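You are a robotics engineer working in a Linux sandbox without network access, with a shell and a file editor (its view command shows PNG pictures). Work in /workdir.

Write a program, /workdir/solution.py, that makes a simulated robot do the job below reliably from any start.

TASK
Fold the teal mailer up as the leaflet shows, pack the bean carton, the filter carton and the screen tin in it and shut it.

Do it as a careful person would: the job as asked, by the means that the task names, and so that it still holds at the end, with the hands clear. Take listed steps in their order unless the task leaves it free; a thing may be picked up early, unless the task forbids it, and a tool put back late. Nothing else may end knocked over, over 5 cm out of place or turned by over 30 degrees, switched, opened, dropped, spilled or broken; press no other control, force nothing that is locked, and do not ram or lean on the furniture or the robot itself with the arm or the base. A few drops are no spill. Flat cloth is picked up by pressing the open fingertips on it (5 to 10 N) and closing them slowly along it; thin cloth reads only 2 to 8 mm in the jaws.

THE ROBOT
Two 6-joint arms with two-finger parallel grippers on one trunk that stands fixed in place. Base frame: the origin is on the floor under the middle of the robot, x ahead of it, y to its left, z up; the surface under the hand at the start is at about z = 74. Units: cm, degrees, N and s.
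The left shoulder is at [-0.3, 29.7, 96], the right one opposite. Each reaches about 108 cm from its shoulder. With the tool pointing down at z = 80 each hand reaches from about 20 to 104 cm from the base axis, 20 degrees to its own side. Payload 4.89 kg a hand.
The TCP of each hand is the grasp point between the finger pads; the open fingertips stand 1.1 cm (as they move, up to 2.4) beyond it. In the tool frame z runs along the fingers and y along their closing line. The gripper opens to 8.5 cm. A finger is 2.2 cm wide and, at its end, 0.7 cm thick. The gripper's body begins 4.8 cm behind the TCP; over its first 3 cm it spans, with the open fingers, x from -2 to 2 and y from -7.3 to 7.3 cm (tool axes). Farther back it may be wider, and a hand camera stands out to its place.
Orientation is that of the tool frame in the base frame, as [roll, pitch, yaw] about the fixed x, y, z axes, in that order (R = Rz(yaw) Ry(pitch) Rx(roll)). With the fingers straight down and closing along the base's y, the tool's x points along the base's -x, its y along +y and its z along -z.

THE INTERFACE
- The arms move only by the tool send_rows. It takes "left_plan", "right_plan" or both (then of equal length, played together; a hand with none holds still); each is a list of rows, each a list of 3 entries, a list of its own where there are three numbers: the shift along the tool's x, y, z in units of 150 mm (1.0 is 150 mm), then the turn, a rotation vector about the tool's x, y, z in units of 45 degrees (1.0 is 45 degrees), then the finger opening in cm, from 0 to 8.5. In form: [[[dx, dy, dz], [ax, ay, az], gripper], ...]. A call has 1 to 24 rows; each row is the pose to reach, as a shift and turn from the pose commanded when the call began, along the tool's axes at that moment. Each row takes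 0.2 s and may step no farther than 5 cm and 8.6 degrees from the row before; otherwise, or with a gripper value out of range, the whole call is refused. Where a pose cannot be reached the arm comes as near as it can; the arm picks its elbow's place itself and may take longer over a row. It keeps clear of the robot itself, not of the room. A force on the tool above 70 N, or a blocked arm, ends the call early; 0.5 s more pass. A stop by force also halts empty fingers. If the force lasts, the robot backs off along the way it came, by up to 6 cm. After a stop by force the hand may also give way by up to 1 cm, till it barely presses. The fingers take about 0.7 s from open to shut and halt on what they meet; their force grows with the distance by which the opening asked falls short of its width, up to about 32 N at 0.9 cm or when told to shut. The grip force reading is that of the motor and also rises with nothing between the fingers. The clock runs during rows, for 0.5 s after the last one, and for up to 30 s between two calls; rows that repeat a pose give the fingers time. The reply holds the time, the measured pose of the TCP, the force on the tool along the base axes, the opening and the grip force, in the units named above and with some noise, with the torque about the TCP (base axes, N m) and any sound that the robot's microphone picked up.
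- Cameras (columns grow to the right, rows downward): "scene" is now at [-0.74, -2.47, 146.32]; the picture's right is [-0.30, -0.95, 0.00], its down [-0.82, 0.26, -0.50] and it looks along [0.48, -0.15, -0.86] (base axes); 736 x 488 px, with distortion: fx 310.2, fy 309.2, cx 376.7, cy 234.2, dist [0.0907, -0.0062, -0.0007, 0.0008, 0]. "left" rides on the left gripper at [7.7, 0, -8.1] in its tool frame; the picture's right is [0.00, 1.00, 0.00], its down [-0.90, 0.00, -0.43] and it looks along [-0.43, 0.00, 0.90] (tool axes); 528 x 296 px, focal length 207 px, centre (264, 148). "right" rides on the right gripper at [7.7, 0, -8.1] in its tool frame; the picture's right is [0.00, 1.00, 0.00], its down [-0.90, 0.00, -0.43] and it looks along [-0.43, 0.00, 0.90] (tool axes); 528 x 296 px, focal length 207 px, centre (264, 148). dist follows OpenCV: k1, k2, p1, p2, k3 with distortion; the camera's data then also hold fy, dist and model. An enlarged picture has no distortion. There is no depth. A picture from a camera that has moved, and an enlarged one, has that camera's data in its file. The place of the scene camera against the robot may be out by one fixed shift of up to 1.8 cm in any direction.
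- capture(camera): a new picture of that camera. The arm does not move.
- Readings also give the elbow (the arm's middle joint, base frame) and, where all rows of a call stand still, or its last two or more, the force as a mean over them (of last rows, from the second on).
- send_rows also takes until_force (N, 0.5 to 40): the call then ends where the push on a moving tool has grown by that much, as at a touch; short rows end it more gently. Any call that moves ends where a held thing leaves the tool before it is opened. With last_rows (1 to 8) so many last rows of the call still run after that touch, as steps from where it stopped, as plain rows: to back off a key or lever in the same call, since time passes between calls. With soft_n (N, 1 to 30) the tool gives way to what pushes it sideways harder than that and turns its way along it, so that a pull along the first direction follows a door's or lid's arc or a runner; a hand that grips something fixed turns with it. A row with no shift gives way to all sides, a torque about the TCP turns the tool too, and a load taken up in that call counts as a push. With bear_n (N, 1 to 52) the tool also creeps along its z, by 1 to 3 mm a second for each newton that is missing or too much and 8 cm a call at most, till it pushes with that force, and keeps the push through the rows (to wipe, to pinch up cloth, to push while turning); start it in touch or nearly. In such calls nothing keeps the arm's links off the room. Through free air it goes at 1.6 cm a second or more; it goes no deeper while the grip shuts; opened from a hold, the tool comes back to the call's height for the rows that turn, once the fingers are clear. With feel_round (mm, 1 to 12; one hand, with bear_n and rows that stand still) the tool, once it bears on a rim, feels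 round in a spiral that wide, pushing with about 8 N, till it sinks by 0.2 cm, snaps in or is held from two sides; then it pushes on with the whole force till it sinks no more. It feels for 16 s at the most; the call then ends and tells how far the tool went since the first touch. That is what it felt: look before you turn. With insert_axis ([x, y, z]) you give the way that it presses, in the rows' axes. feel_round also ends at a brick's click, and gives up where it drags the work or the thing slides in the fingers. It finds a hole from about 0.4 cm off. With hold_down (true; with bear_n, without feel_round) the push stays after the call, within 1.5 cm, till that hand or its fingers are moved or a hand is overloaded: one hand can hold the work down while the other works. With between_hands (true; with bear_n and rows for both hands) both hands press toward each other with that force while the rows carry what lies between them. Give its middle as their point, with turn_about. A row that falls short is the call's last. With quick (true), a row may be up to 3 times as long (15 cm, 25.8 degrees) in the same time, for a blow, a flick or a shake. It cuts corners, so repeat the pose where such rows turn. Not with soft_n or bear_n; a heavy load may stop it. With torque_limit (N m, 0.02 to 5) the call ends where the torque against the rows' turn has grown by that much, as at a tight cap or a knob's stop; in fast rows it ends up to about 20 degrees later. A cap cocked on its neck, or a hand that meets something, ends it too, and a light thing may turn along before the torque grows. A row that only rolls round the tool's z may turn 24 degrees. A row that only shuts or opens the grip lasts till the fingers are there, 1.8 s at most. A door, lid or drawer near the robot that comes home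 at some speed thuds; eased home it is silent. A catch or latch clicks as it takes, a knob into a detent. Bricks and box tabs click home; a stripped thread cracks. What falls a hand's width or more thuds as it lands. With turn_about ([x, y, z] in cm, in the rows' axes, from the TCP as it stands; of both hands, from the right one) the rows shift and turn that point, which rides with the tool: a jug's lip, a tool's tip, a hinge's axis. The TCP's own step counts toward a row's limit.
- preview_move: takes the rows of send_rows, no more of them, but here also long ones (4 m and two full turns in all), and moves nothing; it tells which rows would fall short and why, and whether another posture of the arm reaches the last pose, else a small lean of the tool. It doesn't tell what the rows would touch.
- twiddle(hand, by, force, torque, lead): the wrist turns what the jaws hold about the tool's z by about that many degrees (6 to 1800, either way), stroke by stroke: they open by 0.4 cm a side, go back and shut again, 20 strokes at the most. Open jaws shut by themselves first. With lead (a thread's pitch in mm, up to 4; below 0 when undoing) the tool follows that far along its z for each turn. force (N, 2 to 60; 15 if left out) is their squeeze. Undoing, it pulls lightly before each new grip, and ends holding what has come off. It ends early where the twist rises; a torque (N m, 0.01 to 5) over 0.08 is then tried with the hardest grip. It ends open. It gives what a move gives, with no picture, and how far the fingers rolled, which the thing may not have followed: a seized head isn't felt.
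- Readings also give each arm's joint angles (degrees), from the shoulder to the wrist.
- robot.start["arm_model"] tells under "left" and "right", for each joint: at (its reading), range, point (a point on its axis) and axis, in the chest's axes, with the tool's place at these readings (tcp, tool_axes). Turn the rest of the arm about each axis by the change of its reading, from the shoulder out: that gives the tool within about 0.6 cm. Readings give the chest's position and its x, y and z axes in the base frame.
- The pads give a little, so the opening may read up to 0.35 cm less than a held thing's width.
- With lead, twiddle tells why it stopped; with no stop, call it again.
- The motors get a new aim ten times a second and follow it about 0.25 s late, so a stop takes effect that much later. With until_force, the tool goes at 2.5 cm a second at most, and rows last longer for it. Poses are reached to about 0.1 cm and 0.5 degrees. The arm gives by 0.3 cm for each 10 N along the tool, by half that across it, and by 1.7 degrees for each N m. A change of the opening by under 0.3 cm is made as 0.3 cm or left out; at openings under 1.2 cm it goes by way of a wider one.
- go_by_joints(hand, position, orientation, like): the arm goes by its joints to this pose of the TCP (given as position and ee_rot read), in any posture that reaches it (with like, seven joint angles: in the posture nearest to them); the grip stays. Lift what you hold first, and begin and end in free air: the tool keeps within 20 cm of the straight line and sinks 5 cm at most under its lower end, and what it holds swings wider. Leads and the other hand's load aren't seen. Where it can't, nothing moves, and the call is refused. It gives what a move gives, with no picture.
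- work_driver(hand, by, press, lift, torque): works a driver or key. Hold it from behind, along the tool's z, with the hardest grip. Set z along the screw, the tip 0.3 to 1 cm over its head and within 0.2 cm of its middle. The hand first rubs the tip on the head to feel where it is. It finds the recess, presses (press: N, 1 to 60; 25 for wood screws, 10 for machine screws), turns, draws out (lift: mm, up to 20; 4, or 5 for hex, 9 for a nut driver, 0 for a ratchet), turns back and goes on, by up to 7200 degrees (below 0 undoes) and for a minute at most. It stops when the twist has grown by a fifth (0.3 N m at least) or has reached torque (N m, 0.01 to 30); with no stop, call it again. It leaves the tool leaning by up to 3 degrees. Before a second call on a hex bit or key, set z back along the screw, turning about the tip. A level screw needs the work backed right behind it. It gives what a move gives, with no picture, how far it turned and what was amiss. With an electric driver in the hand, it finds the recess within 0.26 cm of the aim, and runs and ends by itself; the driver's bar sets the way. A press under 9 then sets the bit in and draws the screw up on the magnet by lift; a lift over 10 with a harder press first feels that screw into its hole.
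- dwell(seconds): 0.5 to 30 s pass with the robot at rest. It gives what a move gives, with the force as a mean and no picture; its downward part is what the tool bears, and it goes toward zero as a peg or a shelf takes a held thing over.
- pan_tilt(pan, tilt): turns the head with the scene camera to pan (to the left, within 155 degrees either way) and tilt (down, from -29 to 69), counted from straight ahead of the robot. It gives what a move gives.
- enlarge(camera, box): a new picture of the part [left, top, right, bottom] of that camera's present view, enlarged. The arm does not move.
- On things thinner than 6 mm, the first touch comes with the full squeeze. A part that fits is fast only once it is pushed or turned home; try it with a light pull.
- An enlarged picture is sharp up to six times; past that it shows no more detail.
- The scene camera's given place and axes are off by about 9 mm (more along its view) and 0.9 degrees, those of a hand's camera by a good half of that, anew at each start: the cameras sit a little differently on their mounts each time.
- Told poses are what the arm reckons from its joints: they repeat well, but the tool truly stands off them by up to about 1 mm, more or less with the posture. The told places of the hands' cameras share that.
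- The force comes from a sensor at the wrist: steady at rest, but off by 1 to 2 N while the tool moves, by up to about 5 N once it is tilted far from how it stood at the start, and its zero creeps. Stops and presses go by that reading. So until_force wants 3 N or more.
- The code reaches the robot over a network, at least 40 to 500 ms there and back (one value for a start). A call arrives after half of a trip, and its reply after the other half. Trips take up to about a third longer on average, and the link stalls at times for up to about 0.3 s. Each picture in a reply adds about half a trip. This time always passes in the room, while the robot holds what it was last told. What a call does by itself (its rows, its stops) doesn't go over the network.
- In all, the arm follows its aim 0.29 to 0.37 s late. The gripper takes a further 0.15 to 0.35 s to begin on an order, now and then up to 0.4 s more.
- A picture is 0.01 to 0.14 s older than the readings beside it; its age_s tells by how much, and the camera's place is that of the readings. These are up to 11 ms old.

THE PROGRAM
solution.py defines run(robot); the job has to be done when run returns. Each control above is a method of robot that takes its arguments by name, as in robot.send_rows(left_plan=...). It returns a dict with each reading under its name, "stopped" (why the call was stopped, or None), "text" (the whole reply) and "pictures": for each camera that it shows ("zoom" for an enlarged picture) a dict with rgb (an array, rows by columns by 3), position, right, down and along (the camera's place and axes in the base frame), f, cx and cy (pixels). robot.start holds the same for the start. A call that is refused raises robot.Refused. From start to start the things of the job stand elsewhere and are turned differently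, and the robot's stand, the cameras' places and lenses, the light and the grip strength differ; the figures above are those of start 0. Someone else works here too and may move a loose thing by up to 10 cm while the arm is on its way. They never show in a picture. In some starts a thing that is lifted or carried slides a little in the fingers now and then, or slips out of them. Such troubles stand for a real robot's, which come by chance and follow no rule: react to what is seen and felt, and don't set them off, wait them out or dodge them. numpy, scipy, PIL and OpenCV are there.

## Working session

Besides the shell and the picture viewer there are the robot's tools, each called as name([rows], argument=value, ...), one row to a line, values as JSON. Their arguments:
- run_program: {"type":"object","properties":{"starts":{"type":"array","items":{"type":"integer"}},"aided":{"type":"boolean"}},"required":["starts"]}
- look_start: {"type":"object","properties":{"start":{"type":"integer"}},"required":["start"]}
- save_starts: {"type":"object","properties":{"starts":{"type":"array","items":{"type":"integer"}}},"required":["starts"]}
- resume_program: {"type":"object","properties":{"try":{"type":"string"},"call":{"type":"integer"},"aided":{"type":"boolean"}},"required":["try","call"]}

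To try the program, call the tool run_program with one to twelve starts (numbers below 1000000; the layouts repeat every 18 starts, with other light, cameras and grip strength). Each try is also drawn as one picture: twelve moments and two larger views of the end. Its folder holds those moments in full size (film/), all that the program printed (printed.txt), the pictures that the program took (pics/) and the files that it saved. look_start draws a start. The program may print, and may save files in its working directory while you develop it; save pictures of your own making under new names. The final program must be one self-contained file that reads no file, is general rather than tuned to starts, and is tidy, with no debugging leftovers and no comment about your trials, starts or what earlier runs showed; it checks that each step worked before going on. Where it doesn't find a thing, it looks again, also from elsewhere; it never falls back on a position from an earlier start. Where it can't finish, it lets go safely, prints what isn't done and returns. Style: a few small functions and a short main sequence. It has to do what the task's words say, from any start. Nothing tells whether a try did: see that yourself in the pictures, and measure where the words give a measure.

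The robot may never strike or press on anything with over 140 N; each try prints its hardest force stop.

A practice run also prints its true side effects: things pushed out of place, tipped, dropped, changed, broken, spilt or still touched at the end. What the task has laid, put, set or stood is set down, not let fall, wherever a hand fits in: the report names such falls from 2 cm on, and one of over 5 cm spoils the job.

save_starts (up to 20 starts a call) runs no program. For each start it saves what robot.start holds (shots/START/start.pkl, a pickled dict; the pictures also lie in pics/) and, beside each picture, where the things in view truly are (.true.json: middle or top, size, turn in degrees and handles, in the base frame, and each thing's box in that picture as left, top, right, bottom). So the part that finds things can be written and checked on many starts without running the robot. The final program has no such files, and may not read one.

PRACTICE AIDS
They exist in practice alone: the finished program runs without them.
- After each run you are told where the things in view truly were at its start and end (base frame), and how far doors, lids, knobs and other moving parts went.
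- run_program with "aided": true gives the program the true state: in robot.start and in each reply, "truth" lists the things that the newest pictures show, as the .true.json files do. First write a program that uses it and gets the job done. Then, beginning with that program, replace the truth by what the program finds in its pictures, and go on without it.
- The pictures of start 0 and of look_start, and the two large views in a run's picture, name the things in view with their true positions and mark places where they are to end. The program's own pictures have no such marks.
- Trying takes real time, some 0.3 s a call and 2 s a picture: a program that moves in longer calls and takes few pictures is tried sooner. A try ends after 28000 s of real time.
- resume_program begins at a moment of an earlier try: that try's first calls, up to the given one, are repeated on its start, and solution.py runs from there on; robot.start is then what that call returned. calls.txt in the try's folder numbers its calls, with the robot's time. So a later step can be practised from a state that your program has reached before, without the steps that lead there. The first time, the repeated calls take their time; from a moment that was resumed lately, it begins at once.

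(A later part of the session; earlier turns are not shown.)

run_program(starts=[72,73,74,75,76,77,80,82,83,84,85,86], aided=true)

```text
start 72: the program ran to its end; ended at 666 s after 356 calls; force stops 0; side effects: none; picture: runs/060_start72/film.png
truly, at the start (base frame, cm): teal mailer middle [36.6, 3.5, 74.1], turned -111.0 degrees; bean carton middle [32.4, -30.4, 74.9], turned -91.0 degrees; teal mailer inside top [36.9, 3.4, 74.3], turned -111.0 degrees; filter carton middle [42.2, -26.3, 74.8], turned -153.0 degrees; screen tin middle [55.3, -31.3, 74.8], turned 59.0 degrees; brew glass middle [55.1, -43.5, 79.0], turned -90.0 degrees; coffee flask middle [45.1, -43.6, 77.9], turned -90.0 degrees; water tank middle [55.1, -52.7, 79.6], turned -90.0 degrees; glass rack middle [55.1, -48.1, 75.7], turned -90.0 degrees; drip sieve middle [45.1, -53.1, 74.7], turned -90.0 degrees; flask funnel middle [35.1, -43.6, 74.8], turned -90.0 degrees; tank lid middle [35.1, -53.1, 74.8], turned -90.0 degrees; teal mailer lid middle [54.3, -3.2, 74.1], turned to -0.0 degrees (shut 90.0, open 0.0); teal mailer left lid wing middle [58.3, 7.5, 74.1], turned to 0.0 degrees (shut 90.0, open 0.0); teal mailer tuck flap middle [62.7, -6.4, 74.1], turned to -0.0 degrees (shut 90.0, open 0.0); teal mailer back wall middle [45.5, 0.1, 74.1], turned to -0.0 degrees (shut 90.0, open 0.0)
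truly, at the end (base frame, cm): teal mailer middle [45.2, 8.2, 74.1], turned -95.0 degrees; teal mailer left wall top middle [46.0, 17.7, 81.5], turned to 81.9 degrees (shut 90.0, open 0.0); teal mailer right wall top middle [44.3, -1.3, 81.5], turned to 81.6 degrees (shut 90.0, open 0.0); teal mailer left lid wing middle [46.0, 16.5, 78.5], turned to 96.4 degrees (shut 90.0, open 0.0); teal mailer left outer wall middle [46.0, 18.0, 77.8], turned to 89.7 degrees (shut 90.0, open 0.0); teal mailer right lid wing middle [44.6, -0.1, 78.5], turned to 97.7 degrees (shut 90.0, open 0.0); teal mailer left inner wall middle [45.9, 17.3, 78.0], turned to 97.5 degrees (shut 90.0, open 0.0); teal mailer right outer wall middle [44.3, -1.6, 77.8], turned to 89.7 degrees (shut 90.0, open 0.0); teal mailer right inner wall middle [44.4, -0.9, 78.0], turned to 97.8 degrees (shut 90.0, open 0.0); teal mailer right front ear middle [41.1, -1.0, 77.7], turned to 89.5 degrees (shut 90.0, open 0.0); teal mailer lid middle [45.2, 8.2, 81.2], turned to 91.3 degrees (shut 90.0, open 0.0); teal mailer back wall middle [51.0, 7.7, 77.8], turned to 91.0 degrees (shut 90.0, open 0.0); teal mailer tuck flap middle [39.5, 8.7, 77.7], turned to 88.4 degrees (shut 90.0, open 0.0); teal mailer front wall middle [39.2, 8.7, 77.8], turned to 89.3 degrees (shut 90.0, open 0.0); brew glass middle [55.1, -43.5, 79.0], turned -90.0 degrees; coffee flask middle [45.1, -43.6, 77.9], turned -90.0 degrees
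truly, parts that move: teal mailer lid turns from 90 (shut) to 0 (open) degrees: -0 at the start, -65.1 to 91.3 on the way, 91.3 at the end; teal mailer left lid wing turns from 90 (shut) to 0 (open) degrees: 0 at the start, -0.4 to 162.4 on the way, 96.4 at the end; teal mailer tuck flap turns from 90 (shut) to 0 (open) degrees: -0 at the start, -1.1 to 119.3 on the way, 88.4 at the end; teal mailer back wall turns from 90 (shut) to 0 (open) degrees: -0 at the start, -0 to 147.1 on the way, 91 at the end; teal mailer left wall top turns from 90 (shut) to 0 (open) degrees: 0 at the start, 0 to 99.8 on the way, 81.9 at the end; teal mailer right wall top turns from 90 (shut) to 0 (open) degrees: 0 at the start, 0 to 99 on the way, 81.6 at the end; teal mailer right outer wall turns from 90 (shut) to 0 (open) degrees: -0 at the start, -0 to 90.3 on the way, 89.7 at the end; teal mailer left inner wall turns from 90 (shut) to 0 (open) degrees: 0 at the start, 0 to 107.8 on the way, 97.5 at the end

start 73: the program ran to its end; ended at 680 s after 360 calls; force stops 0; side effects: none; picture: runs/060_start73/film.png
truly, at the start (base frame, cm): teal mailer middle [45.8, -4.3, 74.1], turned -73.0 degrees; bean carton middle [39.9, -33.8, 74.9], turned -136.0 degrees; teal mailer inside top [46.2, -4.2, 74.3], turned -73.0 degrees; filter carton middle [60.3, -33.5, 74.8], turned 137.0 degrees; screen tin middle [67.5, -22.3, 74.8], turned 66.0 degrees; coffee flask middle [55.1, -43.6, 77.9], turned -90.0 degrees; brew glass middle [65.1, -43.5, 79.0], turned -90.0 degrees; flask funnel middle [45.1, -43.6, 74.8], turned -90.0 degrees; water tank middle [65.1, -52.7, 79.6], turned -90.0 degrees; teal mailer left lid wing middle [60.7, 12.1, 74.1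], turned to 0.0 degrees (shut 90.0, open 0.0); drip sieve middle [55.1, -53.1, 74.7], turned -90.0 degrees; teal mailer lid middle [64.0, 1.2, 74.1], turned to -0.0 degrees (shut 90.0, open 0.0); tank lid middle [45.1, -53.1, 74.8], turned -90.0 degrees; glass rack middle [65.1, -48.1, 75.7], turned -90.0 degrees; teal mailer left back ear middle [51.3, 10.1, 74.1], turned to 0.0 degrees (shut 90.0, open 0.0); teal mailer tuck flap middle [72.6, 3.8, 74.1], turned to -0.0 degrees (shut 90.0, open 0.0)
truly, at the end (base frame, cm): teal mailer middle [45.5, -4.6, 74.1], turned -80.0 degrees; teal mailer left wall top middle [43.8, 4.7, 81.5], turned to 82.5 degrees (shut 90.0, open 0.0); teal mailer right wall top middle [47.2, -14.0, 81.5], turned to 82.1 degrees (shut 90.0, open 0.0); teal mailer left lid wing middle [44.2, 3.7, 78.5], turned to 95.7 degrees (shut 90.0, open 0.0); teal mailer right lid wing middle [47.2, -13.1, 78.5], turned to 92.5 degrees (shut 90.0, open 0.0); teal mailer left outer wall middle [43.8, 5.1, 77.8], turned to 89.7 degrees (shut 90.0, open 0.0); teal mailer right outer wall middle [47.3, -14.3, 77.8], turned to 89.7 degrees (shut 90.0, open 0.0); teal mailer left inner wall middle [43.9, 4.4, 77.9], turned to 96.9 degrees (shut 90.0, open 0.0); teal mailer right inner wall middle [47.2, -13.6, 77.9], turned to 97.3 degrees (shut 90.0, open 0.0); teal mailer left front ear middle [40.6, 4.1, 77.7], turned to 89.5 degrees (shut 90.0, open 0.0); teal mailer lid middle [45.6, -4.6, 81.2], turned to 91.3 degrees (shut 90.0, open 0.0); teal mailer back wall middle [51.3, -3.6, 77.8], turned to 91.0 degrees (shut 90.0, open 0.0); teal mailer tuck flap middle [40.0, -5.6, 77.7], turned to 88.4 degrees (shut 90.0, open 0.0); teal mailer front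 wall middle [39.7, -5.7, 77.8], turned to 89.3 degrees (shut 90.0, open 0.0); coffee flask middle [55.1, -43.6, 77.9], turned -90.0 degrees; brew glass middle [65.1, -43.5, 79.0], turned -90.0 degrees
truly, parts that move: teal mailer left lid wing turns from 90 (shut) to 0 (open) degrees: 0 at the start, 0 to 161.3 on the way, 95.7 at the end; teal mailer lid turns from 90 (shut) to 0 (open) degrees: -0 at the start, -64.4 to 91.3 on the way, 91.3 at the end; teal mailer left back ear turns from 90 (shut) to 0 (open) degrees: 0 at the start, -27.9 to 135 on the way, 89.5 at the end; teal mailer tuck flap turns from 90 (shut) to 0 (open) degrees: -0 at the start, -0.6 to 119.1 on the way, 88.4 at the end; teal mailer left wall top turns from 90 (shut) to 0 (open) degrees: 0 at the start, 0 to 99.7 on the way, 82.5 at the end; teal mailer right wall top turns from 90 (shut) to 0 (open) degrees: 0 at the start, 0 to 99.2 on the way, 82.1 at the end; teal mailer left outer wall turns from 90 (shut) to 0 (open) degrees: -0 at the start, -0.5 to 90.3 on the way, 89.7 at the end; teal mailer right outer wall turns from 90 (shut) to 0 (open) degrees: -0 at the start, -0 to 90.3 on the way, 89.7 at the end

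start 74: the program ran to its end; ended at 637 s after 354 calls; force stops 0; side effects: none; picture: runs/060_start74/film.png
truly, at the start (base frame, cm): teal mailer middle [34.7, 18.6, 74.1], turned -75.0 degrees; bean carton middle [39.2, -23.6, 74.9], turned 177.0 degrees; teal mailer inside top [35.1, 18.8, 74.3], turned -75.0 degrees; filter carton middle [53.9, -15.1, 74.8], turned 84.0 degrees; screen tin middle [39.6, -15.6, 74.8], turned -104.0 degrees; brew glass middle [55.1, -33.5, 79.0], turned -90.0 degrees; water tank middle [55.1, -42.7, 79.6], turned -90.0 degrees; glass rack middle [55.1, -38.1, 75.7], turned -90.0 degrees; coffee flask middle [45.1, -33.6, 77.9], turned -90.0 degrees; mailer leaflet middle [83.1, 21.6, 87.3], turned -90.0 degrees; teal mailer tuck flap middle [61.7, 26.0, 74.1], turned to -0.0 degrees (shut 90.0, open 0.0); teal mailer lid middle [53.0, 23.6, 74.1], turned to -0.0 degrees (shut 90.0, open 0.0); drip sieve middle [45.1, -43.1, 74.7], turned -90.0 degrees; teal mailer right lid wing middle [56.0, 12.6, 74.1], turned to 0.0 degrees (shut 90.0, open 0.0); teal mailer left lid wing middle [50.0, 34.6, 74.1], turned to 0.0 degrees (shut 90.0, open 0.0); teal mailer back wall middle [44.0, 21.2, 74.1], turned to -0.0 degrees (shut 90.0, open 0.0)
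truly, at the end (base frame, cm): teal mailer middle [45.2, 23.6, 74.1], turned -81.0 degrees; teal mailer left wall top middle [43.7, 33.0, 81.5], turned to 82.3 degrees (shut 90.0, open 0.0); teal mailer right wall top middle [46.7, 14.2, 81.5], turned to 81.4 degrees (shut 90.0, open 0.0); teal mailer left lid wing middle [44.0, 31.9, 78.5], turned to 97.7 degrees (shut 90.0, open 0.0); teal mailer left outer wall middle [43.6, 33.3, 77.8], turned to 89.7 degrees (shut 90.0, open 0.0); teal mailer right lid wing middle [46.7, 15.3, 78.5], turned to 96.0 degrees (shut 90.0, open 0.0); teal mailer left inner wall middle [43.8, 32.6, 77.9], turned to 97.1 degrees (shut 90.0, open 0.0); teal mailer right outer wall middle [46.8, 13.9, 77.8], turned to 89.7 degrees (shut 90.0, open 0.0); teal mailer right inner wall middle [46.7, 14.6, 78.0], turned to 98.0 degrees (shut 90.0, open 0.0); teal mailer right front ear middle [43.5, 13.7, 77.7], turned to 89.5 degrees (shut 90.0, open 0.0); teal mailer lid middle [45.2, 23.6, 81.2], turned to 91.3 degrees (shut 90.0, open 0.0); teal mailer back wall middle [51.0, 24.5, 77.8], turned to 91.0 degrees (shut 90.0, open 0.0); teal mailer tuck flap middle [39.7, 22.7, 77.7], turned to 88.4 degrees (shut 90.0, open 0.0); teal mailer front wall middle [39.4, 22.7, 77.8], turned to 89.3 degrees (shut 90.0, open 0.0); mailer leaflet middle [83.1, 21.6, 87.3], turned -90.0 degrees
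truly, parts that move: teal mailer tuck flap turns from 90 (shut) to 0 (open) degrees: -0 at the start, -1.2 to 119.2 on the way, 88.4 at the end; teal mailer lid turns from 90 (shut) to 0 (open) degrees: -0 at the start, -68.1 to 91.3 on the way, 91.3 at the end; teal mailer right lid wing turns from 90 (shut) to 0 (open) degrees: 0 at the start, 0 to 161.9 on the way, 96 at the end; teal mailer left lid wing turns from 90 (shut) to 0 (open) degrees: 0 at the start, -0.3 to 165 on the way, 97.7 at the end; teal mailer back wall turns from 90 (shut) to 0 (open) degrees: -0 at the start, -0 to 150.7 on the way, 91 at the end; teal mailer left outer wall turns from 90 (shut) to 0 (open) degrees: -0 at the start, -0 to 90.3 on the way, 89.7 at the end; teal mailer left wall top turns from 90 (shut) to 0 (open) degrees: 0 at the start, 0 to 99.6 on the way, 82.3 at the end; teal mailer right wall top turns from 90 (shut) to 0 (open) degrees: 0 at the start, 0 to 98.7 on the way, 81.4 at the end

start 75: the program ran to its end; ended at 655 s after 357 calls; force stops 0; side effects: none; picture: runs/060_start75/film.png
truly, at the start (base frame, cm): teal mailer middle [53.8, 15.4, 74.1], turned -69.0 degrees; bean carton middle [47.4, -15.2, 74.9], turned 57.0 degrees; teal mailer inside top [54.1, 15.6, 74.3], turned -69.0 degrees; filter carton middle [66.7, -15.6, 74.8], turned -120.0 degrees; screen tin middle [73.6, 0.4, 74.8], turned 102.0 degrees; brew glass middle [70.1, -28.5, 79.0], turned -90.0 degrees; water tank middle [70.1, -37.7, 79.6], turned -90.0 degrees; coffee flask middle [60.1, -28.6, 77.9], turned -90.0 degrees; teal mailer left back ear middle [58.1, 30.2, 74.1], turned to 0.0 degrees (shut 90.0, open 0.0); teal mailer left outer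 wall middle [48.9, 28.0, 74.1], turned to -0.0 degrees (shut 90.0, open 0.0); teal mailer left wall top middle [47.4, 31.7, 74.1], turned to 0.0 degrees (shut 90.0, open 0.0); glass rack middle [70.1, -33.1, 75.7], turned -90.0 degrees; teal mailer left inner wall middle [46.0, 35.4, 74.1], turned to 0.0 degrees (shut 90.0, open 0.0); teal mailer back wall middle [62.7, 18.9, 74.1], turned to -0.0 degrees (shut 90.0, open 0.0); teal mailer left lid wing middle [67.3, 33.0, 74.1], turned to 0.0 degrees (shut 90.0, open 0.0); teal mailer left front ear middle [40.6, 23.3, 74.1], turned to -0.0 degrees (shut 90.0, open 0.0)
truly, at the end (base frame, cm): teal mailer middle [53.0, 15.3, 74.1], turned -75.0 degrees; teal mailer left wall top middle [50.6, 24.5, 81.5], turned to 81.2 degrees (shut 90.0, open 0.0); teal mailer right wall top middle [55.5, 6.1, 81.5], turned to 81.5 degrees (shut 90.0, open 0.0); teal mailer left lid wing middle [51.0, 23.5, 78.5], turned to 95.8 degrees (shut 90.0, open 0.0); teal mailer right lid wing middle [55.4, 7.2, 78.5], turned to 95.5 degrees (shut 90.0, open 0.0); teal mailer left outer wall middle [50.5, 24.8, 77.8], turned to 89.7 degrees (shut 90.0, open 0.0); teal mailer right outer wall middle [55.6, 5.8, 77.8], turned to 89.7 degrees (shut 90.0, open 0.0); teal mailer left inner wall middle [50.7, 24.1, 78.0], turned to 98.1 degrees (shut 90.0, open 0.0); teal mailer right inner wall middle [55.4, 6.5, 78.0], turned to 97.9 degrees (shut 90.0, open 0.0); teal mailer lid middle [53.1, 15.3, 81.2], turned to 91.3 degrees (shut 90.0, open 0.0); teal mailer back wall middle [58.7, 16.8, 77.8], turned to 91.0 degrees (shut 90.0, open 0.0); teal mailer front wall middle [47.3, 13.8, 77.8], turned to 89.3 degrees (shut 90.0, open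 0.0); teal mailer tuck flap middle [47.6, 13.9, 77.7], turned to 88.4 degrees (shut 90.0, open 0.0); brew glass middle [70.1, -28.5, 79.0], turned -90.0 degrees; coffee flask middle [60.1, -28.6, 77.9], turned -90.0 degrees; flask funnel middle [50.1, -28.6, 74.8], turned -90.0 degrees
truly, parts that move: teal mailer left back ear turns from 90 (shut) to 0 (open) degrees: 0 at the start, -27.9 to 136.1 on the way, 89.5 at the end; teal mailer left outer wall turns from 90 (shut) to 0 (open) degrees: -0 at the start, -0.1 to 90.3 on the way, 89.7 at the end; teal mailer left wall top turns from 90 (shut) to 0 (open) degrees: 0 at the start, -0.1 to 99.6 on the way, 81.2 at the end; teal mailer left inner wall turns from 90 (shut) to 0 (open) degrees: 0 at the start, 0 to 109.3 on the way, 98.1 at the end; teal mailer back wall turns from 90 (shut) to 0 (open) degrees: -0 at the start, -0 to 146.9 on the way, 91 at the end; teal mailer left lid wing turns from 90 (shut) to 0 (open) degrees: 0 at the start, -0.1 to 161.9 on the way, 95.8 at the end; teal mailer left front ear turns from 90 (shut) to 0 (open) degrees: -0 at the start, -27.4 to 148.2 on the way, 89.5 at the end; teal mailer right wall top turns from 90 (shut) to 0 (open) degrees: 0 at the start, -0.1 to 98.8 on the way, 81.5 at the end

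start 76: the program ran to its end; ended at 700 s after 377 calls; force stops 0; side effects: none; picture: runs/060_start76/film.png
truly, at the start (base frame, cm): teal mailer middle [34.3, 27.3, 74.1], turned -115.0 degrees; bean carton middle [40.9, -12.6, 74.9], turned -8.0 degrees; teal mailer inside top [34.7, 27.2, 74.3], turned -115.0 degrees; filter carton middle [58.6, 0.2, 74.8], turned 89.0 degrees; screen tin middle [45.8, -2.4, 74.8], turned -130.0 degrees; brew glass middle [50.1, -28.5, 79.0], turned -90.0 degrees; mailer leaflet middle [77.7, 20.3, 87.3], turned -90.0 degrees; teal mailer left lid wing middle [56.3, 29.7, 74.1], turned to 0.0 degrees (shut 90.0, open 0.0); door lever middle [92.2, 71.1, 102.1], turned to -0.0 degrees (shut 0.0, open 40.0); coffee flask middle [40.1, -28.6, 77.9], turned -90.0 degrees; water tank middle [50.1, -37.7, 79.6], turned -90.0 degrees; glass rack middle [50.1, -33.1, 75.7], turned -90.0 degrees; teal mailer left back ear middle [48.0, 34.4, 74.1], turned to 0.0 degrees (shut 90.0, open 0.0); teal mailer left inner wall middle [43.4, 46.7, 74.1], turned to 0.0 degrees (shut 90.0, open 0.0); teal mailer right lid wing middle [46.7, 9.0, 74.1], turned to 0.0 degrees (shut 90.0, open 0.0); teal mailer left wall top middle [41.7, 43.2, 74.1], turned to 0.0 degrees (shut 90.0, open 0.0)
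truly, at the end (base frame, cm): teal mailer left wall top middle [45.2, 36.7, 81.5], turned to 81.6 degrees (shut 90.0, open 0.0); teal mailer right wall top middle [44.6, 17.6, 81.5], turned to 81.4 degrees (shut 90.0, open 0.0); teal mailer left lid wing middle [45.3, 35.5, 78.5], turned to 97.7 degrees (shut 90.0, open 0.0); teal mailer left outer wall middle [45.2, 37.0, 77.8], turned to 89.7 degrees (shut 90.0, open 0.0); teal mailer left inner wall middle [45.1, 36.3, 78.0], turned to 97.8 degrees (shut 90.0, open 0.0); teal mailer right lid wing middle [44.8, 18.8, 78.5], turned to 96.2 degrees (shut 90.0, open 0.0); teal mailer right outer wall middle [44.6, 17.3, 77.8], turned to 89.7 degrees (shut 90.0, open 0.0); teal mailer right inner wall middle [44.6, 18.0, 78.0], turned to 98.0 degrees (shut 90.0, open 0.0); teal mailer right front ear middle [41.3, 17.7, 77.7], turned to 89.5 degrees (shut 90.0, open 0.0); teal mailer lid middle [44.9, 27.2, 81.2], turned to 91.2 degrees (shut 90.0, open 0.0); teal mailer back wall middle [50.7, 27.0, 77.8], turned to 91.0 degrees (shut 90.0, open 0.0); teal mailer tuck flap middle [39.3, 27.3, 77.7], turned to 88.4 degrees (shut 90.0, open 0.0); teal mailer front wall middle [38.9, 27.3, 77.8], turned to 89.3 degrees (shut 90.0, open 0.0); mailer leaflet middle [77.7, 20.3, 87.3], turned -90.0 degrees; brew glass middle [50.1, -28.5, 79.0], turned -90.0 degrees
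truly, parts that move: teal mailer left lid wing turns from 90 (shut) to 0 (open) degrees: 0 at the start, -0.5 to 164.8 on the way, 97.7 at the end; door lever turns from 0 (shut) to 40 (open) degrees: -0 at the start, -0 to -0 on the way, -0 at the end; teal mailer left back ear turns from 90 (shut) to 0 (open) degrees: 0 at the start, -30.3 to 135.9 on the way, 89.5 at the end; teal mailer left inner wall turns from 90 (shut) to 0 (open) degrees: 0 at the start, 0 to 101.9 on the way, 97.8 at the end; teal mailer right lid wing turns from 90 (shut) to 0 (open) degrees: 0 at the start, -0.1 to 162.4 on the way, 96.2 at the end; teal mailer left wall top turns from 90 (shut) to 0 (open) degrees: 0 at the start, 0 to 99.7 on the way, 81.6 at the end; teal mailer right wall top turns from 90 (shut) to 0 (open) degrees: 0 at the start, 0 to 98.9 on the way, 81.4 at the end; teal mailer right outer wall turns from 90 (shut) to 0 (open) degrees: -0 at the start, -0 to 90.3 on the way, 89.7 at the end

start 77: the program ran to its end; ended at 756 s after 423 calls; force stops 0; side effects: none; picture: runs/060_start77/film.png
truly, at the start (base frame, cm): teal mailer middle [56.6, 9.1, 74.1], turned -64.0 degrees; bean carton middle [43.6, -14.3, 74.9], turned 15.0 degrees; teal mailer inside top [57.0, 9.3, 74.3], turned -64.0 degrees; filter carton middle [54.2, -23.9, 74.8], turned -99.0 degrees; screen tin middle [78.5, -19.7, 74.8], turned -76.0 degrees; brew glass middle [70.1, -38.5, 79.0], turned -90.0 degrees; water tank middle [70.1, -47.7, 79.6], turned -90.0 degrees; coffee flask middle [60.1, -38.6, 77.9], turned -90.0 degrees; glass rack middle [70.1, -43.1, 75.7], turned -90.0 degrees; teal mailer back wall middle [65.2, 13.4, 74.1], turned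 to -0.0 degrees (shut 90.0, open 0.0); teal mailer left outer wall middle [50.6, 21.2, 74.1], turned to -0.0 degrees (shut 90.0, open 0.0); teal mailer left back ear middle [59.6, 24.2, 74.1], turned to 0.0 degrees (shut 90.0, open 0.0); teal mailer front wall middle [48.1, 4.9, 74.1], turned to -0.0 degrees (shut 90.0, open 0.0); teal mailer left wall top middle [48.8, 24.8, 74.1], turned to 0.0 degrees (shut 90.0, open 0.0); teal mailer left front ear middle [42.8, 15.8, 74.1], turned to -0.0 degrees (shut 90.0, open 0.0); teal mailer lid middle [73.6, 17.6, 74.1], turned to -0.0 degrees (shut 90.0, open 0.0)
truly, at the end (base frame, cm): teal mailer middle [55.6, 8.4, 74.1], turned -80.0 degrees; teal mailer left wall top middle [53.9, 17.8, 81.5], turned to 82.2 degrees (shut 90.0, open 0.0); teal mailer right wall top middle [57.4, -0.9, 81.5], turned to 81.6 degrees (shut 90.0, open 0.0); teal mailer left lid wing middle [54.2, 16.7, 78.5], turned to 96.0 degrees (shut 90.0, open 0.0); teal mailer left outer wall middle [53.8, 18.1, 77.8], turned to 89.7 degrees (shut 90.0, open 0.0); teal mailer left inner wall middle [54.0, 17.4, 77.9], turned to 97.2 degrees (shut 90.0, open 0.0); teal mailer right lid wing middle [57.3, 0.2, 78.5], turned to 96.4 degrees (shut 90.0, open 0.0); teal mailer right outer wall middle [57.4, -1.2, 77.8], turned to 89.7 degrees (shut 90.0, open 0.0); teal mailer right inner wall middle [57.3, -0.5, 78.0], turned to 97.8 degrees (shut 90.0, open 0.0); teal mailer lid middle [55.7, 8.4, 81.2], turned to 91.3 degrees (shut 90.0, open 0.0); teal mailer back wall middle [61.4, 9.5, 77.8], turned to 91.0 degrees (shut 90.0, open 0.0); teal mailer tuck flap middle [50.1, 7.4, 77.7], turned to 88.4 degrees (shut 90.0, open 0.0); teal mailer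 front wall middle [49.8, 7.4, 77.8], turned to 89.3 degrees (shut 90.0, open 0.0); brew glass middle [70.1, -38.5, 79.0], turned -90.0 degrees; coffee flask middle [60.1, -38.6, 77.9], turned -90.0 degrees; flask funnel middle [50.1, -38.6, 74.8], turned -90.0 degrees
truly, parts that move: teal mailer back wall turns from 90 (shut) to 0 (open) degrees: -0 at the start, -0 to 147.2 on the way, 91 at the end; teal mailer left outer wall turns from 90 (shut) to 0 (open) degrees: -0 at the start, -0 to 90.3 on the way, 89.7 at the end; teal mailer left back ear turns from 90 (shut) to 0 (open) degrees: 0 at the start, -27.9 to 136.3 on the way, 89.5 at the end; teal mailer front wall turns from 90 (shut) to 0 (open) degrees: -0 at the start, -0 to 146.4 on the way, 89.3 at the end; teal mailer left wall top turns from 90 (shut) to 0 (open) degrees: 0 at the start, 0 to 99.7 on the way, 82.2 at the end; teal mailer left front ear turns from 90 (shut) to 0 (open) degrees: -0 at the start, -27.2 to 147.6 on the way, 89.5 at the end; teal mailer lid turns from 90 (shut) to 0 (open) degrees: -0 at the start, -63.8 to 91.3 on the way, 91.3 at the end; teal mailer right wall top turns from 90 (shut) to 0 (open) degrees: 0 at the start, -0.1 to 98.8 on the way, 81.6 at the end
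the filter carton slipped out of the fingers: trying again
the fingers missed the screen tin: trying again

start 80: the program ran to its end; ended at 596 s after 339 calls; force stops 0; side effects: none; picture: runs/060_start80/film.png
truly, at the start (base frame, cm): teal mailer middle [43.9, 18.3, 74.1], turned -86.0 degrees; bean carton middle [43.5, -20.1, 74.9], turned -97.0 degrees; teal mailer inside top [44.3, 18.4, 74.3], turned -86.0 degrees; filter carton middle [73.5, -4.6, 74.8], turned 121.0 degrees; screen tin middle [61.2, -12.9, 74.8], turned 45.0 degrees; teal mailer lid middle [62.9, 19.6, 74.1], turned to -0.0 degrees (shut 90.0, open 0.0); brew glass middle [65.1, -33.5, 79.0], turned -90.0 degrees; teal mailer left lid wing middle [62.1, 31.0, 74.1], turned to 0.0 degrees (shut 90.0, open 0.0); coffee flask middle [55.1, -33.6, 77.9], turned -90.0 degrees; teal mailer tuck flap middle [71.9, 20.1, 74.1], turned to -0.0 degrees (shut 90.0, open 0.0); teal mailer back wall middle [53.5, 19.0, 74.1], turned to -0.0 degrees (shut 90.0, open 0.0); teal mailer left back ear middle [52.6, 31.1, 74.1], turned to 0.0 degrees (shut 90.0, open 0.0); teal mailer right lid wing middle [63.6, 8.2, 74.1], turned to 0.0 degrees (shut 90.0, open 0.0); teal mailer right inner wall middle [45.3, -3.0, 74.1], turned to 0.0 degrees (shut 90.0, open 0.0); flask funnel middle [45.1, -33.6, 74.8], turned -90.0 degrees; glass rack middle [65.1, -38.1, 75.7], turned -90.0 degrees
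truly, at the end (base frame, cm): teal mailer middle [45.0, 19.3, 74.1], turned -85.0 degrees; teal mailer left wall top middle [44.2, 28.8, 81.5], turned to 82.1 degrees (shut 90.0, open 0.0); teal mailer right wall top middle [45.9, 9.9, 81.5], turned to 82.1 degrees (shut 90.0, open 0.0); teal mailer left lid wing middle [44.4, 27.7, 78.5], turned to 96.1 degrees (shut 90.0, open 0.0); teal mailer left outer wall middle [44.1, 29.2, 77.8], turned to 89.7 degrees (shut 90.0, open 0.0); teal mailer right lid wing middle [45.9, 11.0, 78.5], turned to 96.3 degrees (shut 90.0, open 0.0); teal mailer left inner wall middle [44.2, 28.4, 77.9], turned to 97.3 degrees (shut 90.0, open 0.0); teal mailer right outer wall middle [45.9, 9.5, 77.8], turned to 89.7 degrees (shut 90.0, open 0.0); teal mailer right inner wall middle [45.8, 10.2, 77.9], turned to 97.2 degrees (shut 90.0, open 0.0); teal mailer right front ear middle [42.6, 9.6, 77.7], turned to 89.5 degrees (shut 90.0, open 0.0); teal mailer lid middle [45.0, 19.3, 81.2], turned to 91.3 degrees (shut 90.0, open 0.0); teal mailer back wall middle [50.8, 19.9, 77.8], turned to 91.0 degrees (shut 90.0, open 0.0); teal mailer tuck flap middle [39.4, 18.8, 77.7], turned to 88.4 degrees (shut 90.0, open 0.0); teal mailer front wall middle [39.1, 18.8, 77.8], turned to 89.3 degrees (shut 90.0, open 0.0); coffee flask middle [55.1, -33.6, 77.9], turned -90.0 degrees
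truly, parts that move: teal mailer lid turns from 90 (shut) to 0 (open) degrees: -0 at the start, -66.3 to 91.3 on the way, 91.3 at the end; teal mailer left lid wing turns from 90 (shut) to 0 (open) degrees: 0 at the start, -0.2 to 162.2 on the way, 96.1 at the end; teal mailer tuck flap turns from 90 (shut) to 0 (open) degrees: -0 at the start, -1 to 119.4 on the way, 88.4 at the end; teal mailer back wall turns from 90 (shut) to 0 (open) degrees: -0 at the start, -0 to 149 on the way, 91 at the end; teal mailer left back ear turns from 90 (shut) to 0 (open) degrees: 0 at the start, -35.9 to 133.9 on the way, 89.5 at the end; teal mailer right lid wing turns from 90 (shut) to 0 (open) degrees: 0 at the start, -0.1 to 162.2 on the way, 96.3 at the end; teal mailer right inner wall turns from 90 (shut) to 0 (open) degrees: 0 at the start, 0 to 106 on the way, 97.2 at the end; teal mailer left wall top turns from 90 (shut) to 0 (open) degrees: 0 at the start, 0 to 99.7 on the way, 82.1 at the end

start 82: the program ran to its end; ended at 605 s after 342 calls; force stops 0; side effects: none; picture: runs/060_start82/film.png
truly, at the start (base frame, cm): teal mailer middle [45.3, 8.1, 74.1], turned -72.0 degrees; bean carton middle [39.1, -22.9, 74.9], turned -86.0 degrees; teal mailer inside top [45.7, 8.2, 74.3], turned -72.0 degrees; filter carton middle [71.4, -19.1, 74.8], turned -48.0 degrees; screen tin middle [49.2, -32.4, 74.8], turned -113.0 degrees; coffee flask middle [55.1, -43.6, 77.9], turned -90.0 degrees; brew glass middle [65.1, -43.5, 79.0], turned -90.0 degrees; teal mailer back wall middle [54.4, 11.1, 74.1], turned to -0.0 degrees (shut 90.0, open 0.0); teal mailer lid middle [63.3, 14.0, 74.1], turned to -0.0 degrees (shut 90.0, open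 0.0); flask funnel middle [45.1, -43.6, 74.8], turned -90.0 degrees; teal mailer left lid wing middle [59.8, 24.8, 74.1], turned to 0.0 degrees (shut 90.0, open 0.0); teal mailer left back ear middle [50.5, 22.6, 74.1], turned to 0.0 degrees (shut 90.0, open 0.0); water tank middle [65.1, -52.7, 79.6], turned -90.0 degrees; teal mailer tuck flap middle [71.9, 16.8, 74.1], turned to -0.0 degrees (shut 90.0, open 0.0); glass rack middle [65.1, -48.1, 75.7], turned -90.0 degrees; teal mailer right lid wing middle [66.9, 3.1, 74.1], turned to 0.0 degrees (shut 90.0, open 0.0)
truly, at the end (base frame, cm): teal mailer middle [45.0, 8.0, 74.1], turned -79.0 degrees; teal mailer left wall top middle [43.2, 17.3, 81.5], turned to 82.0 degrees (shut 90.0, open 0.0); teal mailer right wall top middle [46.7, -1.4, 81.5], turned to 82.1 degrees (shut 90.0, open 0.0); teal mailer left lid wing middle [43.5, 16.2, 78.5], turned to 97.9 degrees (shut 90.0, open 0.0); teal mailer left outer wall middle [43.1, 17.6, 77.8], turned to 89.7 degrees (shut 90.0, open 0.0); teal mailer left inner wall middle [43.2, 16.9, 77.9], turned to 97.4 degrees (shut 90.0, open 0.0); teal mailer right lid wing middle [46.7, -0.3, 78.5], turned to 96.4 degrees (shut 90.0, open 0.0); teal mailer right outer wall middle [46.8, -1.7, 77.8], turned to 89.7 degrees (shut 90.0, open 0.0); teal mailer right inner wall middle [46.7, -1.0, 77.9], turned to 97.3 degrees (shut 90.0, open 0.0); teal mailer lid middle [45.0, 8.0, 81.2], turned to 91.3 degrees (shut 90.0, open 0.0); teal mailer back wall middle [50.7, 9.1, 77.8], turned to 91.0 degrees (shut 90.0, open 0.0); teal mailer tuck flap middle [39.4, 6.9, 77.7], turned to 88.4 degrees (shut 90.0, open 0.0); teal mailer front wall middle [39.1, 6.9, 77.8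], turned to 89.3 degrees (shut 90.0, open 0.0); coffee flask middle [55.1, -43.6, 77.9], turned -90.0 degrees; brew glass middle [65.1, -43.5, 79.0], turned -90.0 degrees; flask funnel middle [45.1, -43.6, 74.8], turned -90.0 degrees
truly, parts that move: teal mailer back wall turns from 90 (shut) to 0 (open) degrees: -0 at the start, -0 to 147.9 on the way, 91 at the end; teal mailer lid turns from 90 (shut) to 0 (open) degrees: -0 at the start, -65.9 to 91.3 on the way, 91.3 at the end; teal mailer left lid wing turns from 90 (shut) to 0 (open) degrees: 0 at the start, -0.3 to 165.4 on the way, 97.9 at the end; teal mailer left back ear turns from 90 (shut) to 0 (open) degrees: 0 at the start, -30.9 to 133.5 on the way, 89.5 at the end; teal mailer tuck flap turns from 90 (shut) to 0 (open) degrees: -0 at the start, -0.7 to 118.6 on the way, 88.4 at the end; teal mailer right lid wing turns from 90 (shut) to 0 (open) degrees: 0 at the start, -0.7 to 162.6 on the way, 96.4 at the end; teal mailer left outer wall turns from 90 (shut) to 0 (open) degrees: -0 at the start, -0 to 90.3 on the way, 89.7 at the end; teal mailer left wall top turns from 90 (shut) to 0 (open) degrees: 0 at the start, 0 to 99.6 on the way, 82 at the end

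start 83: the program ran to its end; ended at 574 s after 340 calls; force stops 0; side effects: none; picture: runs/060_start83/film.png
truly, at the start (base frame, cm): teal mailer middle [53.9, 26.1, 74.1], turned -78.0 degrees; bean carton middle [53.7, -15.3, 74.9], turned 171.0 degrees; teal mailer inside top [54.3, 26.2, 74.3], turned -78.0 degrees; filter carton middle [46.0, -0.9, 74.8], turned -81.0 degrees; screen tin middle [70.7, 4.3, 74.8], turned 17.0 degrees; teal mailer back wall middle [63.3, 28.1, 74.1], turned to -0.0 degrees (shut 90.0, open 0.0); teal mailer left back ear middle [60.7, 39.9, 74.1], turned to 0.0 degrees (shut 90.0, open 0.0); teal mailer left outer wall middle [51.2, 39.4, 74.1], turned to -0.0 degrees (shut 90.0, open 0.0); teal mailer left wall top middle [50.4, 43.3, 74.1], turned to 0.0 degrees (shut 90.0, open 0.0); teal mailer front wall middle [44.6, 24.2, 74.1], turned to -0.0 degrees (shut 90.0, open 0.0); teal mailer left front ear middle [42.2, 36.2, 74.1], turned to -0.0 degrees (shut 90.0, open 0.0); teal mailer left inner wall middle [49.6, 47.1, 74.1], turned to 0.0 degrees (shut 90.0, open 0.0); teal mailer left lid wing middle [70.2, 41.1, 74.1], turned to 0.0 degrees (shut 90.0, open 0.0); teal mailer lid middle [72.5, 30.0, 74.1], turned to -0.0 degrees (shut 90.0, open 0.0); teal mailer right back ear middle [65.6, 16.1, 74.1], turned to 0.0 degrees (shut 90.0, open 0.0); teal mailer right outer wall middle [56.6, 12.9, 74.1], turned to -0.0 degrees (shut 90.0, open 0.0)
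truly, at the end (base frame, cm): teal mailer middle [53.3, 26.2, 74.1], turned -79.0 degrees; teal mailer left wall top middle [51.4, 35.5, 81.5], turned to 81.4 degrees (shut 90.0, open 0.0); teal mailer right wall top middle [55.2, 16.9, 81.5], turned to 81.4 degrees (shut 90.0, open 0.0); teal mailer left lid wing middle [51.7, 34.5, 78.5], turned to 95.8 degrees (shut 90.0, open 0.0); teal mailer right lid wing middle [55.1, 18.0, 78.5], turned to 95.9 degrees (shut 90.0, open 0.0); teal mailer left outer wall middle [51.3, 35.9, 77.8], turned to 89.7 degrees (shut 90.0, open 0.0); teal mailer right outer wall middle [55.2, 16.6, 77.8], turned to 89.7 degrees (shut 90.0, open 0.0); teal mailer left inner wall middle [51.5, 35.2, 78.0], turned to 97.9 degrees (shut 90.0, open 0.0); teal mailer right inner wall middle [55.1, 17.3, 78.0], turned to 98.0 degrees (shut 90.0, open 0.0); teal mailer right front ear middle [51.9, 16.2, 77.7], turned to 89.5 degrees (shut 90.0, open 0.0); teal mailer lid middle [53.3, 26.2, 81.2], turned to 91.3 degrees (shut 90.0, open 0.0); teal mailer back wall middle [59.0, 27.4, 77.8], turned to 91.0 degrees (shut 90.0, open 0.0); teal mailer tuck flap middle [47.7, 25.1, 77.7], turned to 88.4 degrees (shut 90.0, open 0.0); teal mailer front wall middle [47.5, 25.0, 77.8], turned to 89.3 degrees (shut 90.0, open 0.0)
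truly, parts that move: teal mailer back wall turns from 90 (shut) to 0 (open) degrees: -0 at the start, -0 to 147.3 on the way, 91 at the end; teal mailer left back ear turns from 90 (shut) to 0 (open) degrees: 0 at the start, -27.9 to 135.6 on the way, 89.5 at the end; teal mailer left outer wall turns from 90 (shut) to 0 (open) degrees: -0 at the start, -0 to 90.3 on the way, 89.7 at the end; teal mailer left wall top turns from 90 (shut) to 0 (open) degrees: 0 at the start, -0.1 to 99.6 on the way, 81.4 at the end; teal mailer front wall turns from 90 (shut) to 0 (open) degrees: -0 at the start, -0 to 146.4 on the way, 89.3 at the end; teal mailer left front ear turns from 90 (shut) to 0 (open) degrees: -0 at the start, -27.3 to 148.2 on the way, 89.5 at the end; teal mailer left inner wall turns from 90 (shut) to 0 (open) degrees: 0 at the start, 0 to 101.8 on the way, 97.9 at the end; teal mailer left lid wing turns from 90 (shut) to 0 (open) degrees: 0 at the start, -0.7 to 162.2 on the way, 95.8 at the end

start 84: the program ran to its end; ended at 609 s after 336 calls; force stops 0; side effects: none; picture: runs/060_start84/film.png
truly, at the start (base frame, cm): teal mailer middle [52.1, 4.2, 74.1], turned -87.0 degrees; bean carton middle [39.0, -19.2, 74.9], turned -98.0 degrees; teal mailer inside top [52.5, 4.2, 74.3], turned -87.0 degrees; filter carton middle [69.1, -28.7, 74.8], turned -165.0 degrees; screen tin middle [54.0, -29.8, 74.8], turned -68.0 degrees; coffee flask middle [55.1, -38.6, 77.9], turned -90.0 degrees; teal mailer left back ear middle [60.8, 16.8, 74.1], turned to 0.0 degrees (shut 90.0, open 0.0); flask funnel middle [45.1, -38.6, 74.8], turned -90.0 degrees; teal mailer left lid wing middle [70.3, 16.7, 74.1], turned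 to 0.0 degrees (shut 90.0, open 0.0); brew glass middle [65.1, -38.5, 79.0], turned -90.0 degrees; teal mailer back wall middle [61.6, 4.7, 74.1], turned to -0.0 degrees (shut 90.0, open 0.0); tank lid middle [45.1, -48.1, 74.8], turned -90.0 degrees; teal mailer left outer wall middle [51.3, 17.6, 74.1], turned to -0.0 degrees (shut 90.0, open 0.0); teal mailer lid middle [71.0, 5.3, 74.1], turned to -0.0 degrees (shut 90.0, open 0.0); teal mailer left wall top middle [51.0, 21.6, 74.1], turned to 0.0 degrees (shut 90.0, open 0.0); water tank middle [65.1, -47.7, 79.6], turned -90.0 degrees
truly, at the end (base frame, cm): teal mailer middle [51.4, 4.1, 74.1], turned -86.0 degrees; teal mailer left wall top middle [50.8, 13.6, 81.5], turned to 81.9 degrees (shut 90.0, open 0.0); teal mailer right wall top middle [52.0, -5.4, 81.5], turned to 81.8 degrees (shut 90.0, open 0.0); teal mailer left lid wing middle [51.0, 12.4, 78.5], turned to 97.7 degrees (shut 90.0, open 0.0); teal mailer left outer wall middle [50.7, 13.9, 77.8], turned to 89.7 degrees (shut 90.0, open 0.0); teal mailer right lid wing middle [52.1, -4.3, 78.5], turned to 95.5 degrees (shut 90.0, open 0.0); teal mailer left inner wall middle [50.8, 13.2, 78.0], turned to 97.5 degrees (shut 90.0, open 0.0); teal mailer right outer wall middle [52.0, -5.8, 77.8], turned to 89.7 degrees (shut 90.0, open 0.0); teal mailer right inner wall middle [52.0, -5.0, 78.0], turned to 97.6 degrees (shut 90.0, open 0.0); teal mailer lid middle [51.4, 4.1, 81.2], turned to 91.3 degrees (shut 90.0, open 0.0); teal mailer back wall middle [57.2, 4.5, 77.8], turned to 91.0 degrees (shut 90.0, open 0.0); teal mailer tuck flap middle [45.8, 3.7, 77.7], turned to 88.4 degrees (shut 90.0, open 0.0); teal mailer front wall middle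 [45.5, 3.7, 77.8], turned to 89.3 degrees (shut 90.0, open 0.0); coffee flask middle [55.1, -38.6, 77.9], turned -90.0 degrees; brew glass middle [65.1, -38.5, 79.0], turned -90.0 degrees; flask funnel middle [45.1, -38.6, 74.8], turned -90.0 degrees
truly, parts that move: teal mailer left back ear turns from 90 (shut) to 0 (open) degrees: 0 at the start, -27.9 to 136.3 on the way, 89.5 at the end; teal mailer left lid wing turns from 90 (shut) to 0 (open) degrees: 0 at the start, -0.1 to 164.9 on the way, 97.7 at the end; teal mailer back wall turns from 90 (shut) to 0 (open) degrees: -0 at the start, -0 to 147 on the way, 91 at the end; teal mailer left outer wall turns from 90 (shut) to 0 (open) degrees: -0 at the start, -0 to 90.3 on the way, 89.7 at the end; teal mailer lid turns from 90 (shut) to 0 (open) degrees: -0 at the start, -65.1 to 91.3 on the way, 91.3 at the end; teal mailer left wall top turns from 90 (shut) to 0 (open) degrees: 0 at the start, -0.1 to 99.7 on the way, 81.9 at the end; teal mailer right wall top turns from 90 (shut) to 0 (open) degrees: 0 at the start, -0.1 to 98.8 on the way, 81.8 at the end; teal mailer right inner wall turns from 90 (shut) to 0 (open) degrees: 0 at the start, -0.1 to 100.2 on the way, 97.6 at the end

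start 85: the program ran to its end; ended at 623 s after 340 calls; force stops 0; side effects: none; picture: runs/060_start85/film.png
truly, at the start (base frame, cm): teal mailer middle [41.1, 25.8, 74.1], turned -106.0 degrees; bean carton middle [58.8, -1.2, 74.9], turned -161.0 degrees; teal mailer inside top [41.5, 25.7, 74.3], turned -106.0 degrees; filter carton middle [36.6, -8.8, 74.8], turned 124.0 degrees; screen tin middle [50.0, -13.2, 74.8], turned 146.0 degrees; teal mailer left back ear middle [53.5, 34.8, 74.1], turned to 0.0 degrees (shut 90.0, open 0.0); teal mailer left lid wing middle [62.4, 31.5, 74.1], turned to 0.0 degrees (shut 90.0, open 0.0); brew glass middle [60.1, -28.5, 79.0], turned -90.0 degrees; teal mailer back wall middle [50.3, 23.1, 74.1], turned to -0.0 degrees (shut 90.0, open 0.0); teal mailer left outer wall middle [44.8, 38.7, 74.1], turned to -0.0 degrees (shut 90.0, open 0.0); teal mailer left wall top middle [45.9, 42.6, 74.1], turned to 0.0 degrees (shut 90.0, open 0.0); teal mailer lid middle [59.3, 20.5, 74.1], turned to -0.0 degrees (shut 90.0, open 0.0); teal mailer left inner wall middle [47.0, 46.3, 74.1], turned to 0.0 degrees (shut 90.0, open 0.0); coffee flask middle [50.1, -28.6, 77.9], turned -90.0 degrees; water tank middle [60.1, -37.7, 79.6], turned -90.0 degrees; glass rack middle [60.1, -33.1, 75.7], turned -90.0 degrees
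truly, at the end (base frame, cm): teal mailer left wall top middle [46.7, 37.1, 81.5], turned to 81.5 degrees (shut 90.0, open 0.0); teal mailer right wall top middle [44.7, 18.2, 81.5], turned to 83.2 degrees (shut 90.0, open 0.0); teal mailer left lid wing middle [46.8, 36.1, 78.5], turned to 93.4 degrees (shut 90.0, open 0.0); teal mailer left outer wall middle [46.8, 37.4, 77.8], turned to 89.7 degrees (shut 90.0, open 0.0); teal mailer right lid wing middle [44.9, 19.3, 78.5], turned to 96.0 degrees (shut 90.0, open 0.0); teal mailer left inner wall middle [46.7, 36.7, 78.0], turned to 97.8 degrees (shut 90.0, open 0.0); teal mailer right outer wall middle [44.6, 17.9, 77.8], turned to 89.7 degrees (shut 90.0, open 0.0); teal mailer right inner wall middle [44.7, 18.6, 77.9], turned to 96.2 degrees (shut 90.0, open 0.0); teal mailer right front ear middle [41.4, 18.6, 77.7], turned to 89.5 degrees (shut 90.0, open 0.0); teal mailer lid middle [45.7, 27.7, 81.2], turned to 91.3 degrees (shut 90.0, open 0.0); teal mailer back wall middle [51.5, 27.0, 77.8], turned to 91.0 degrees (shut 90.0, open 0.0); teal mailer tuck flap middle [40.1, 28.3, 77.7], turned to 88.4 degrees (shut 90.0, open 0.0); teal mailer front wall middle [39.8, 28.3, 77.8], turned to 89.3 degrees (shut 90.0, open 0.0)
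truly, parts that move: teal mailer left back ear turns from 90 (shut) to 0 (open) degrees: 0 at the start, -29.3 to 136.1 on the way, 89.5 at the end; teal mailer left lid wing turns from 90 (shut) to 0 (open) degrees: 0 at the start, -0.3 to 162.8 on the way, 93.4 at the end; teal mailer back wall turns from 90 (shut) to 0 (open) degrees: -0 at the start, -0 to 147.6 on the way, 91 at the end; teal mailer left outer wall turns from 90 (shut) to 0 (open) degrees: -0 at the start, -0 to 90.3 on the way, 89.7 at the end; teal mailer left wall top turns from 90 (shut) to 0 (open) degrees: 0 at the start, 0 to 99.7 on the way, 81.5 at the end; teal mailer lid turns from 90 (shut) to 0 (open) degrees: -0 at the start, -63.3 to 91.3 on the way, 91.3 at the end; teal mailer left inner wall turns from 90 (shut) to 0 (open) degrees: 0 at the start, 0 to 107.6 on the way, 97.8 at the end; teal mailer right inner wall turns from 90 (shut) to 0 (open) degrees: 0 at the start, 0 to 99.1 on the way, 96.2 at the end

start 86: the program ran to its end; ended at 700 s after 388 calls; force stops 0; side effects: none; picture: runs/060_start86/film.png
truly, at the start (base frame, cm): teal mailer middle [45.3, 11.8, 74.1], turned -85.0 degrees; bean carton middle [70.0, -27.3, 74.9], turned 140.0 degrees; teal mailer inside top [45.7, 11.8, 74.3], turned -85.0 degrees; filter carton middle [58.4, -16.4, 74.8], turned 18.0 degrees; screen tin middle [48.2, -20.7, 74.8], turned 115.0 degrees; brew glass middle [65.1, -38.5, 79.0], turned -90.0 degrees; coffee flask middle [55.1, -38.6, 77.9], turned -90.0 degrees; water tank middle [65.1, -47.7, 79.6], turned -90.0 degrees; glass rack middle [65.1, -43.1, 75.7], turned -90.0 degrees; teal mailer back wall middle [54.8, 12.7, 74.1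], turned to -0.0 degrees (shut 90.0, open 0.0); teal mailer lid middle [64.1, 13.5, 74.1], turned to -0.0 degrees (shut 90.0, open 0.0); flask funnel middle [45.1, -38.6, 74.8], turned -90.0 degrees; teal mailer right back ear middle [55.8, 0.6, 74.1], turned to 0.0 degrees (shut 90.0, open 0.0); teal mailer left back ear middle [53.5, 24.8, 74.1], turned to 0.0 degrees (shut 90.0, open 0.0); teal mailer right inner wall middle [47.2, -9.5, 74.1], turned to 0.0 degrees (shut 90.0, open 0.0); teal mailer right lid wing middle [65.2, 2.1, 74.1], turned to 0.0 degrees (shut 90.0, open 0.0)
truly, at the end (base frame, cm): teal mailer middle [44.2, 11.9, 74.1], turned -84.0 degrees; teal mailer left wall top middle [43.1, 21.4, 81.5], turned to 81.8 degrees (shut 90.0, open 0.0); teal mailer right wall top middle [45.2, 2.5, 81.5], turned to 81.2 degrees (shut 90.0, open 0.0); teal mailer left lid wing middle [43.4, 20.2, 78.5], turned to 97.8 degrees (shut 90.0, open 0.0); teal mailer left outer wall middle [43.1, 21.7, 77.8], turned to 89.7 degrees (shut 90.0, open 0.0); teal mailer left inner wall middle [43.2, 21.0, 78.0], turned to 97.6 degrees (shut 90.0, open 0.0); teal mailer right lid wing middle [45.3, 3.6, 78.5], turned to 95.9 degrees (shut 90.0, open 0.0); teal mailer right outer wall middle [45.3, 2.1, 77.8], turned to 89.7 degrees (shut 90.0, open 0.0); teal mailer right inner wall middle [45.2, 2.9, 78.0], turned to 98.2 degrees (shut 90.0, open 0.0); teal mailer lid middle [44.2, 11.9, 81.2], turned to 91.2 degrees (shut 90.0, open 0.0); teal mailer back wall middle [50.0, 12.6, 77.8], turned to 91.0 degrees (shut 90.0, open 0.0); teal mailer tuck flap middle [38.6, 11.3, 77.7], turned to 88.4 degrees (shut 90.0, open 0.0); teal mailer front wall middle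 [38.3, 11.3, 77.8], turned to 89.3 degrees (shut 90.0, open 0.0); coffee flask middle [55.1, -38.6, 77.9], turned -90.0 degrees; flask funnel middle [45.1, -38.6, 74.8], turned -90.0 degrees; brew glass middle [65.1, -38.5, 79.0], turned -90.0 degrees
truly, parts that move: teal mailer back wall turns from 90 (shut) to 0 (open) degrees: -0 at the start, -0 to 147.6 on the way, 91 at the end; teal mailer lid turns from 90 (shut) to 0 (open) degrees: -0 at the start, -64.9 to 91.3 on the way, 91.2 at the end; teal mailer right back ear turns from 90 (shut) to 0 (open) degrees: 0 at the start, -29.4 to 136.8 on the way, 89.5 at the end; teal mailer left back ear turns from 90 (shut) to 0 (open) degrees: 0 at the start, -29.4 to 135.1 on the way, 89.5 at the end; teal mailer right inner wall turns from 90 (shut) to 0 (open) degrees: 0 at the start, 0 to 110.9 on the way, 98.2 at the end; teal mailer right lid wing turns from 90 (shut) to 0 (open) degrees: 0 at the start, -0.2 to 161.8 on the way, 95.9 at the end; teal mailer left wall top turns from 90 (shut) to 0 (open) degrees: 0 at the start, 0 to 99.7 on the way, 81.8 at the end; teal mailer right wall top turns from 90 (shut) to 0 (open) degrees: 0 at the start, 0 to 99 on the way, 81.2 at the end
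the fingers missed the bean carton: trying again
```

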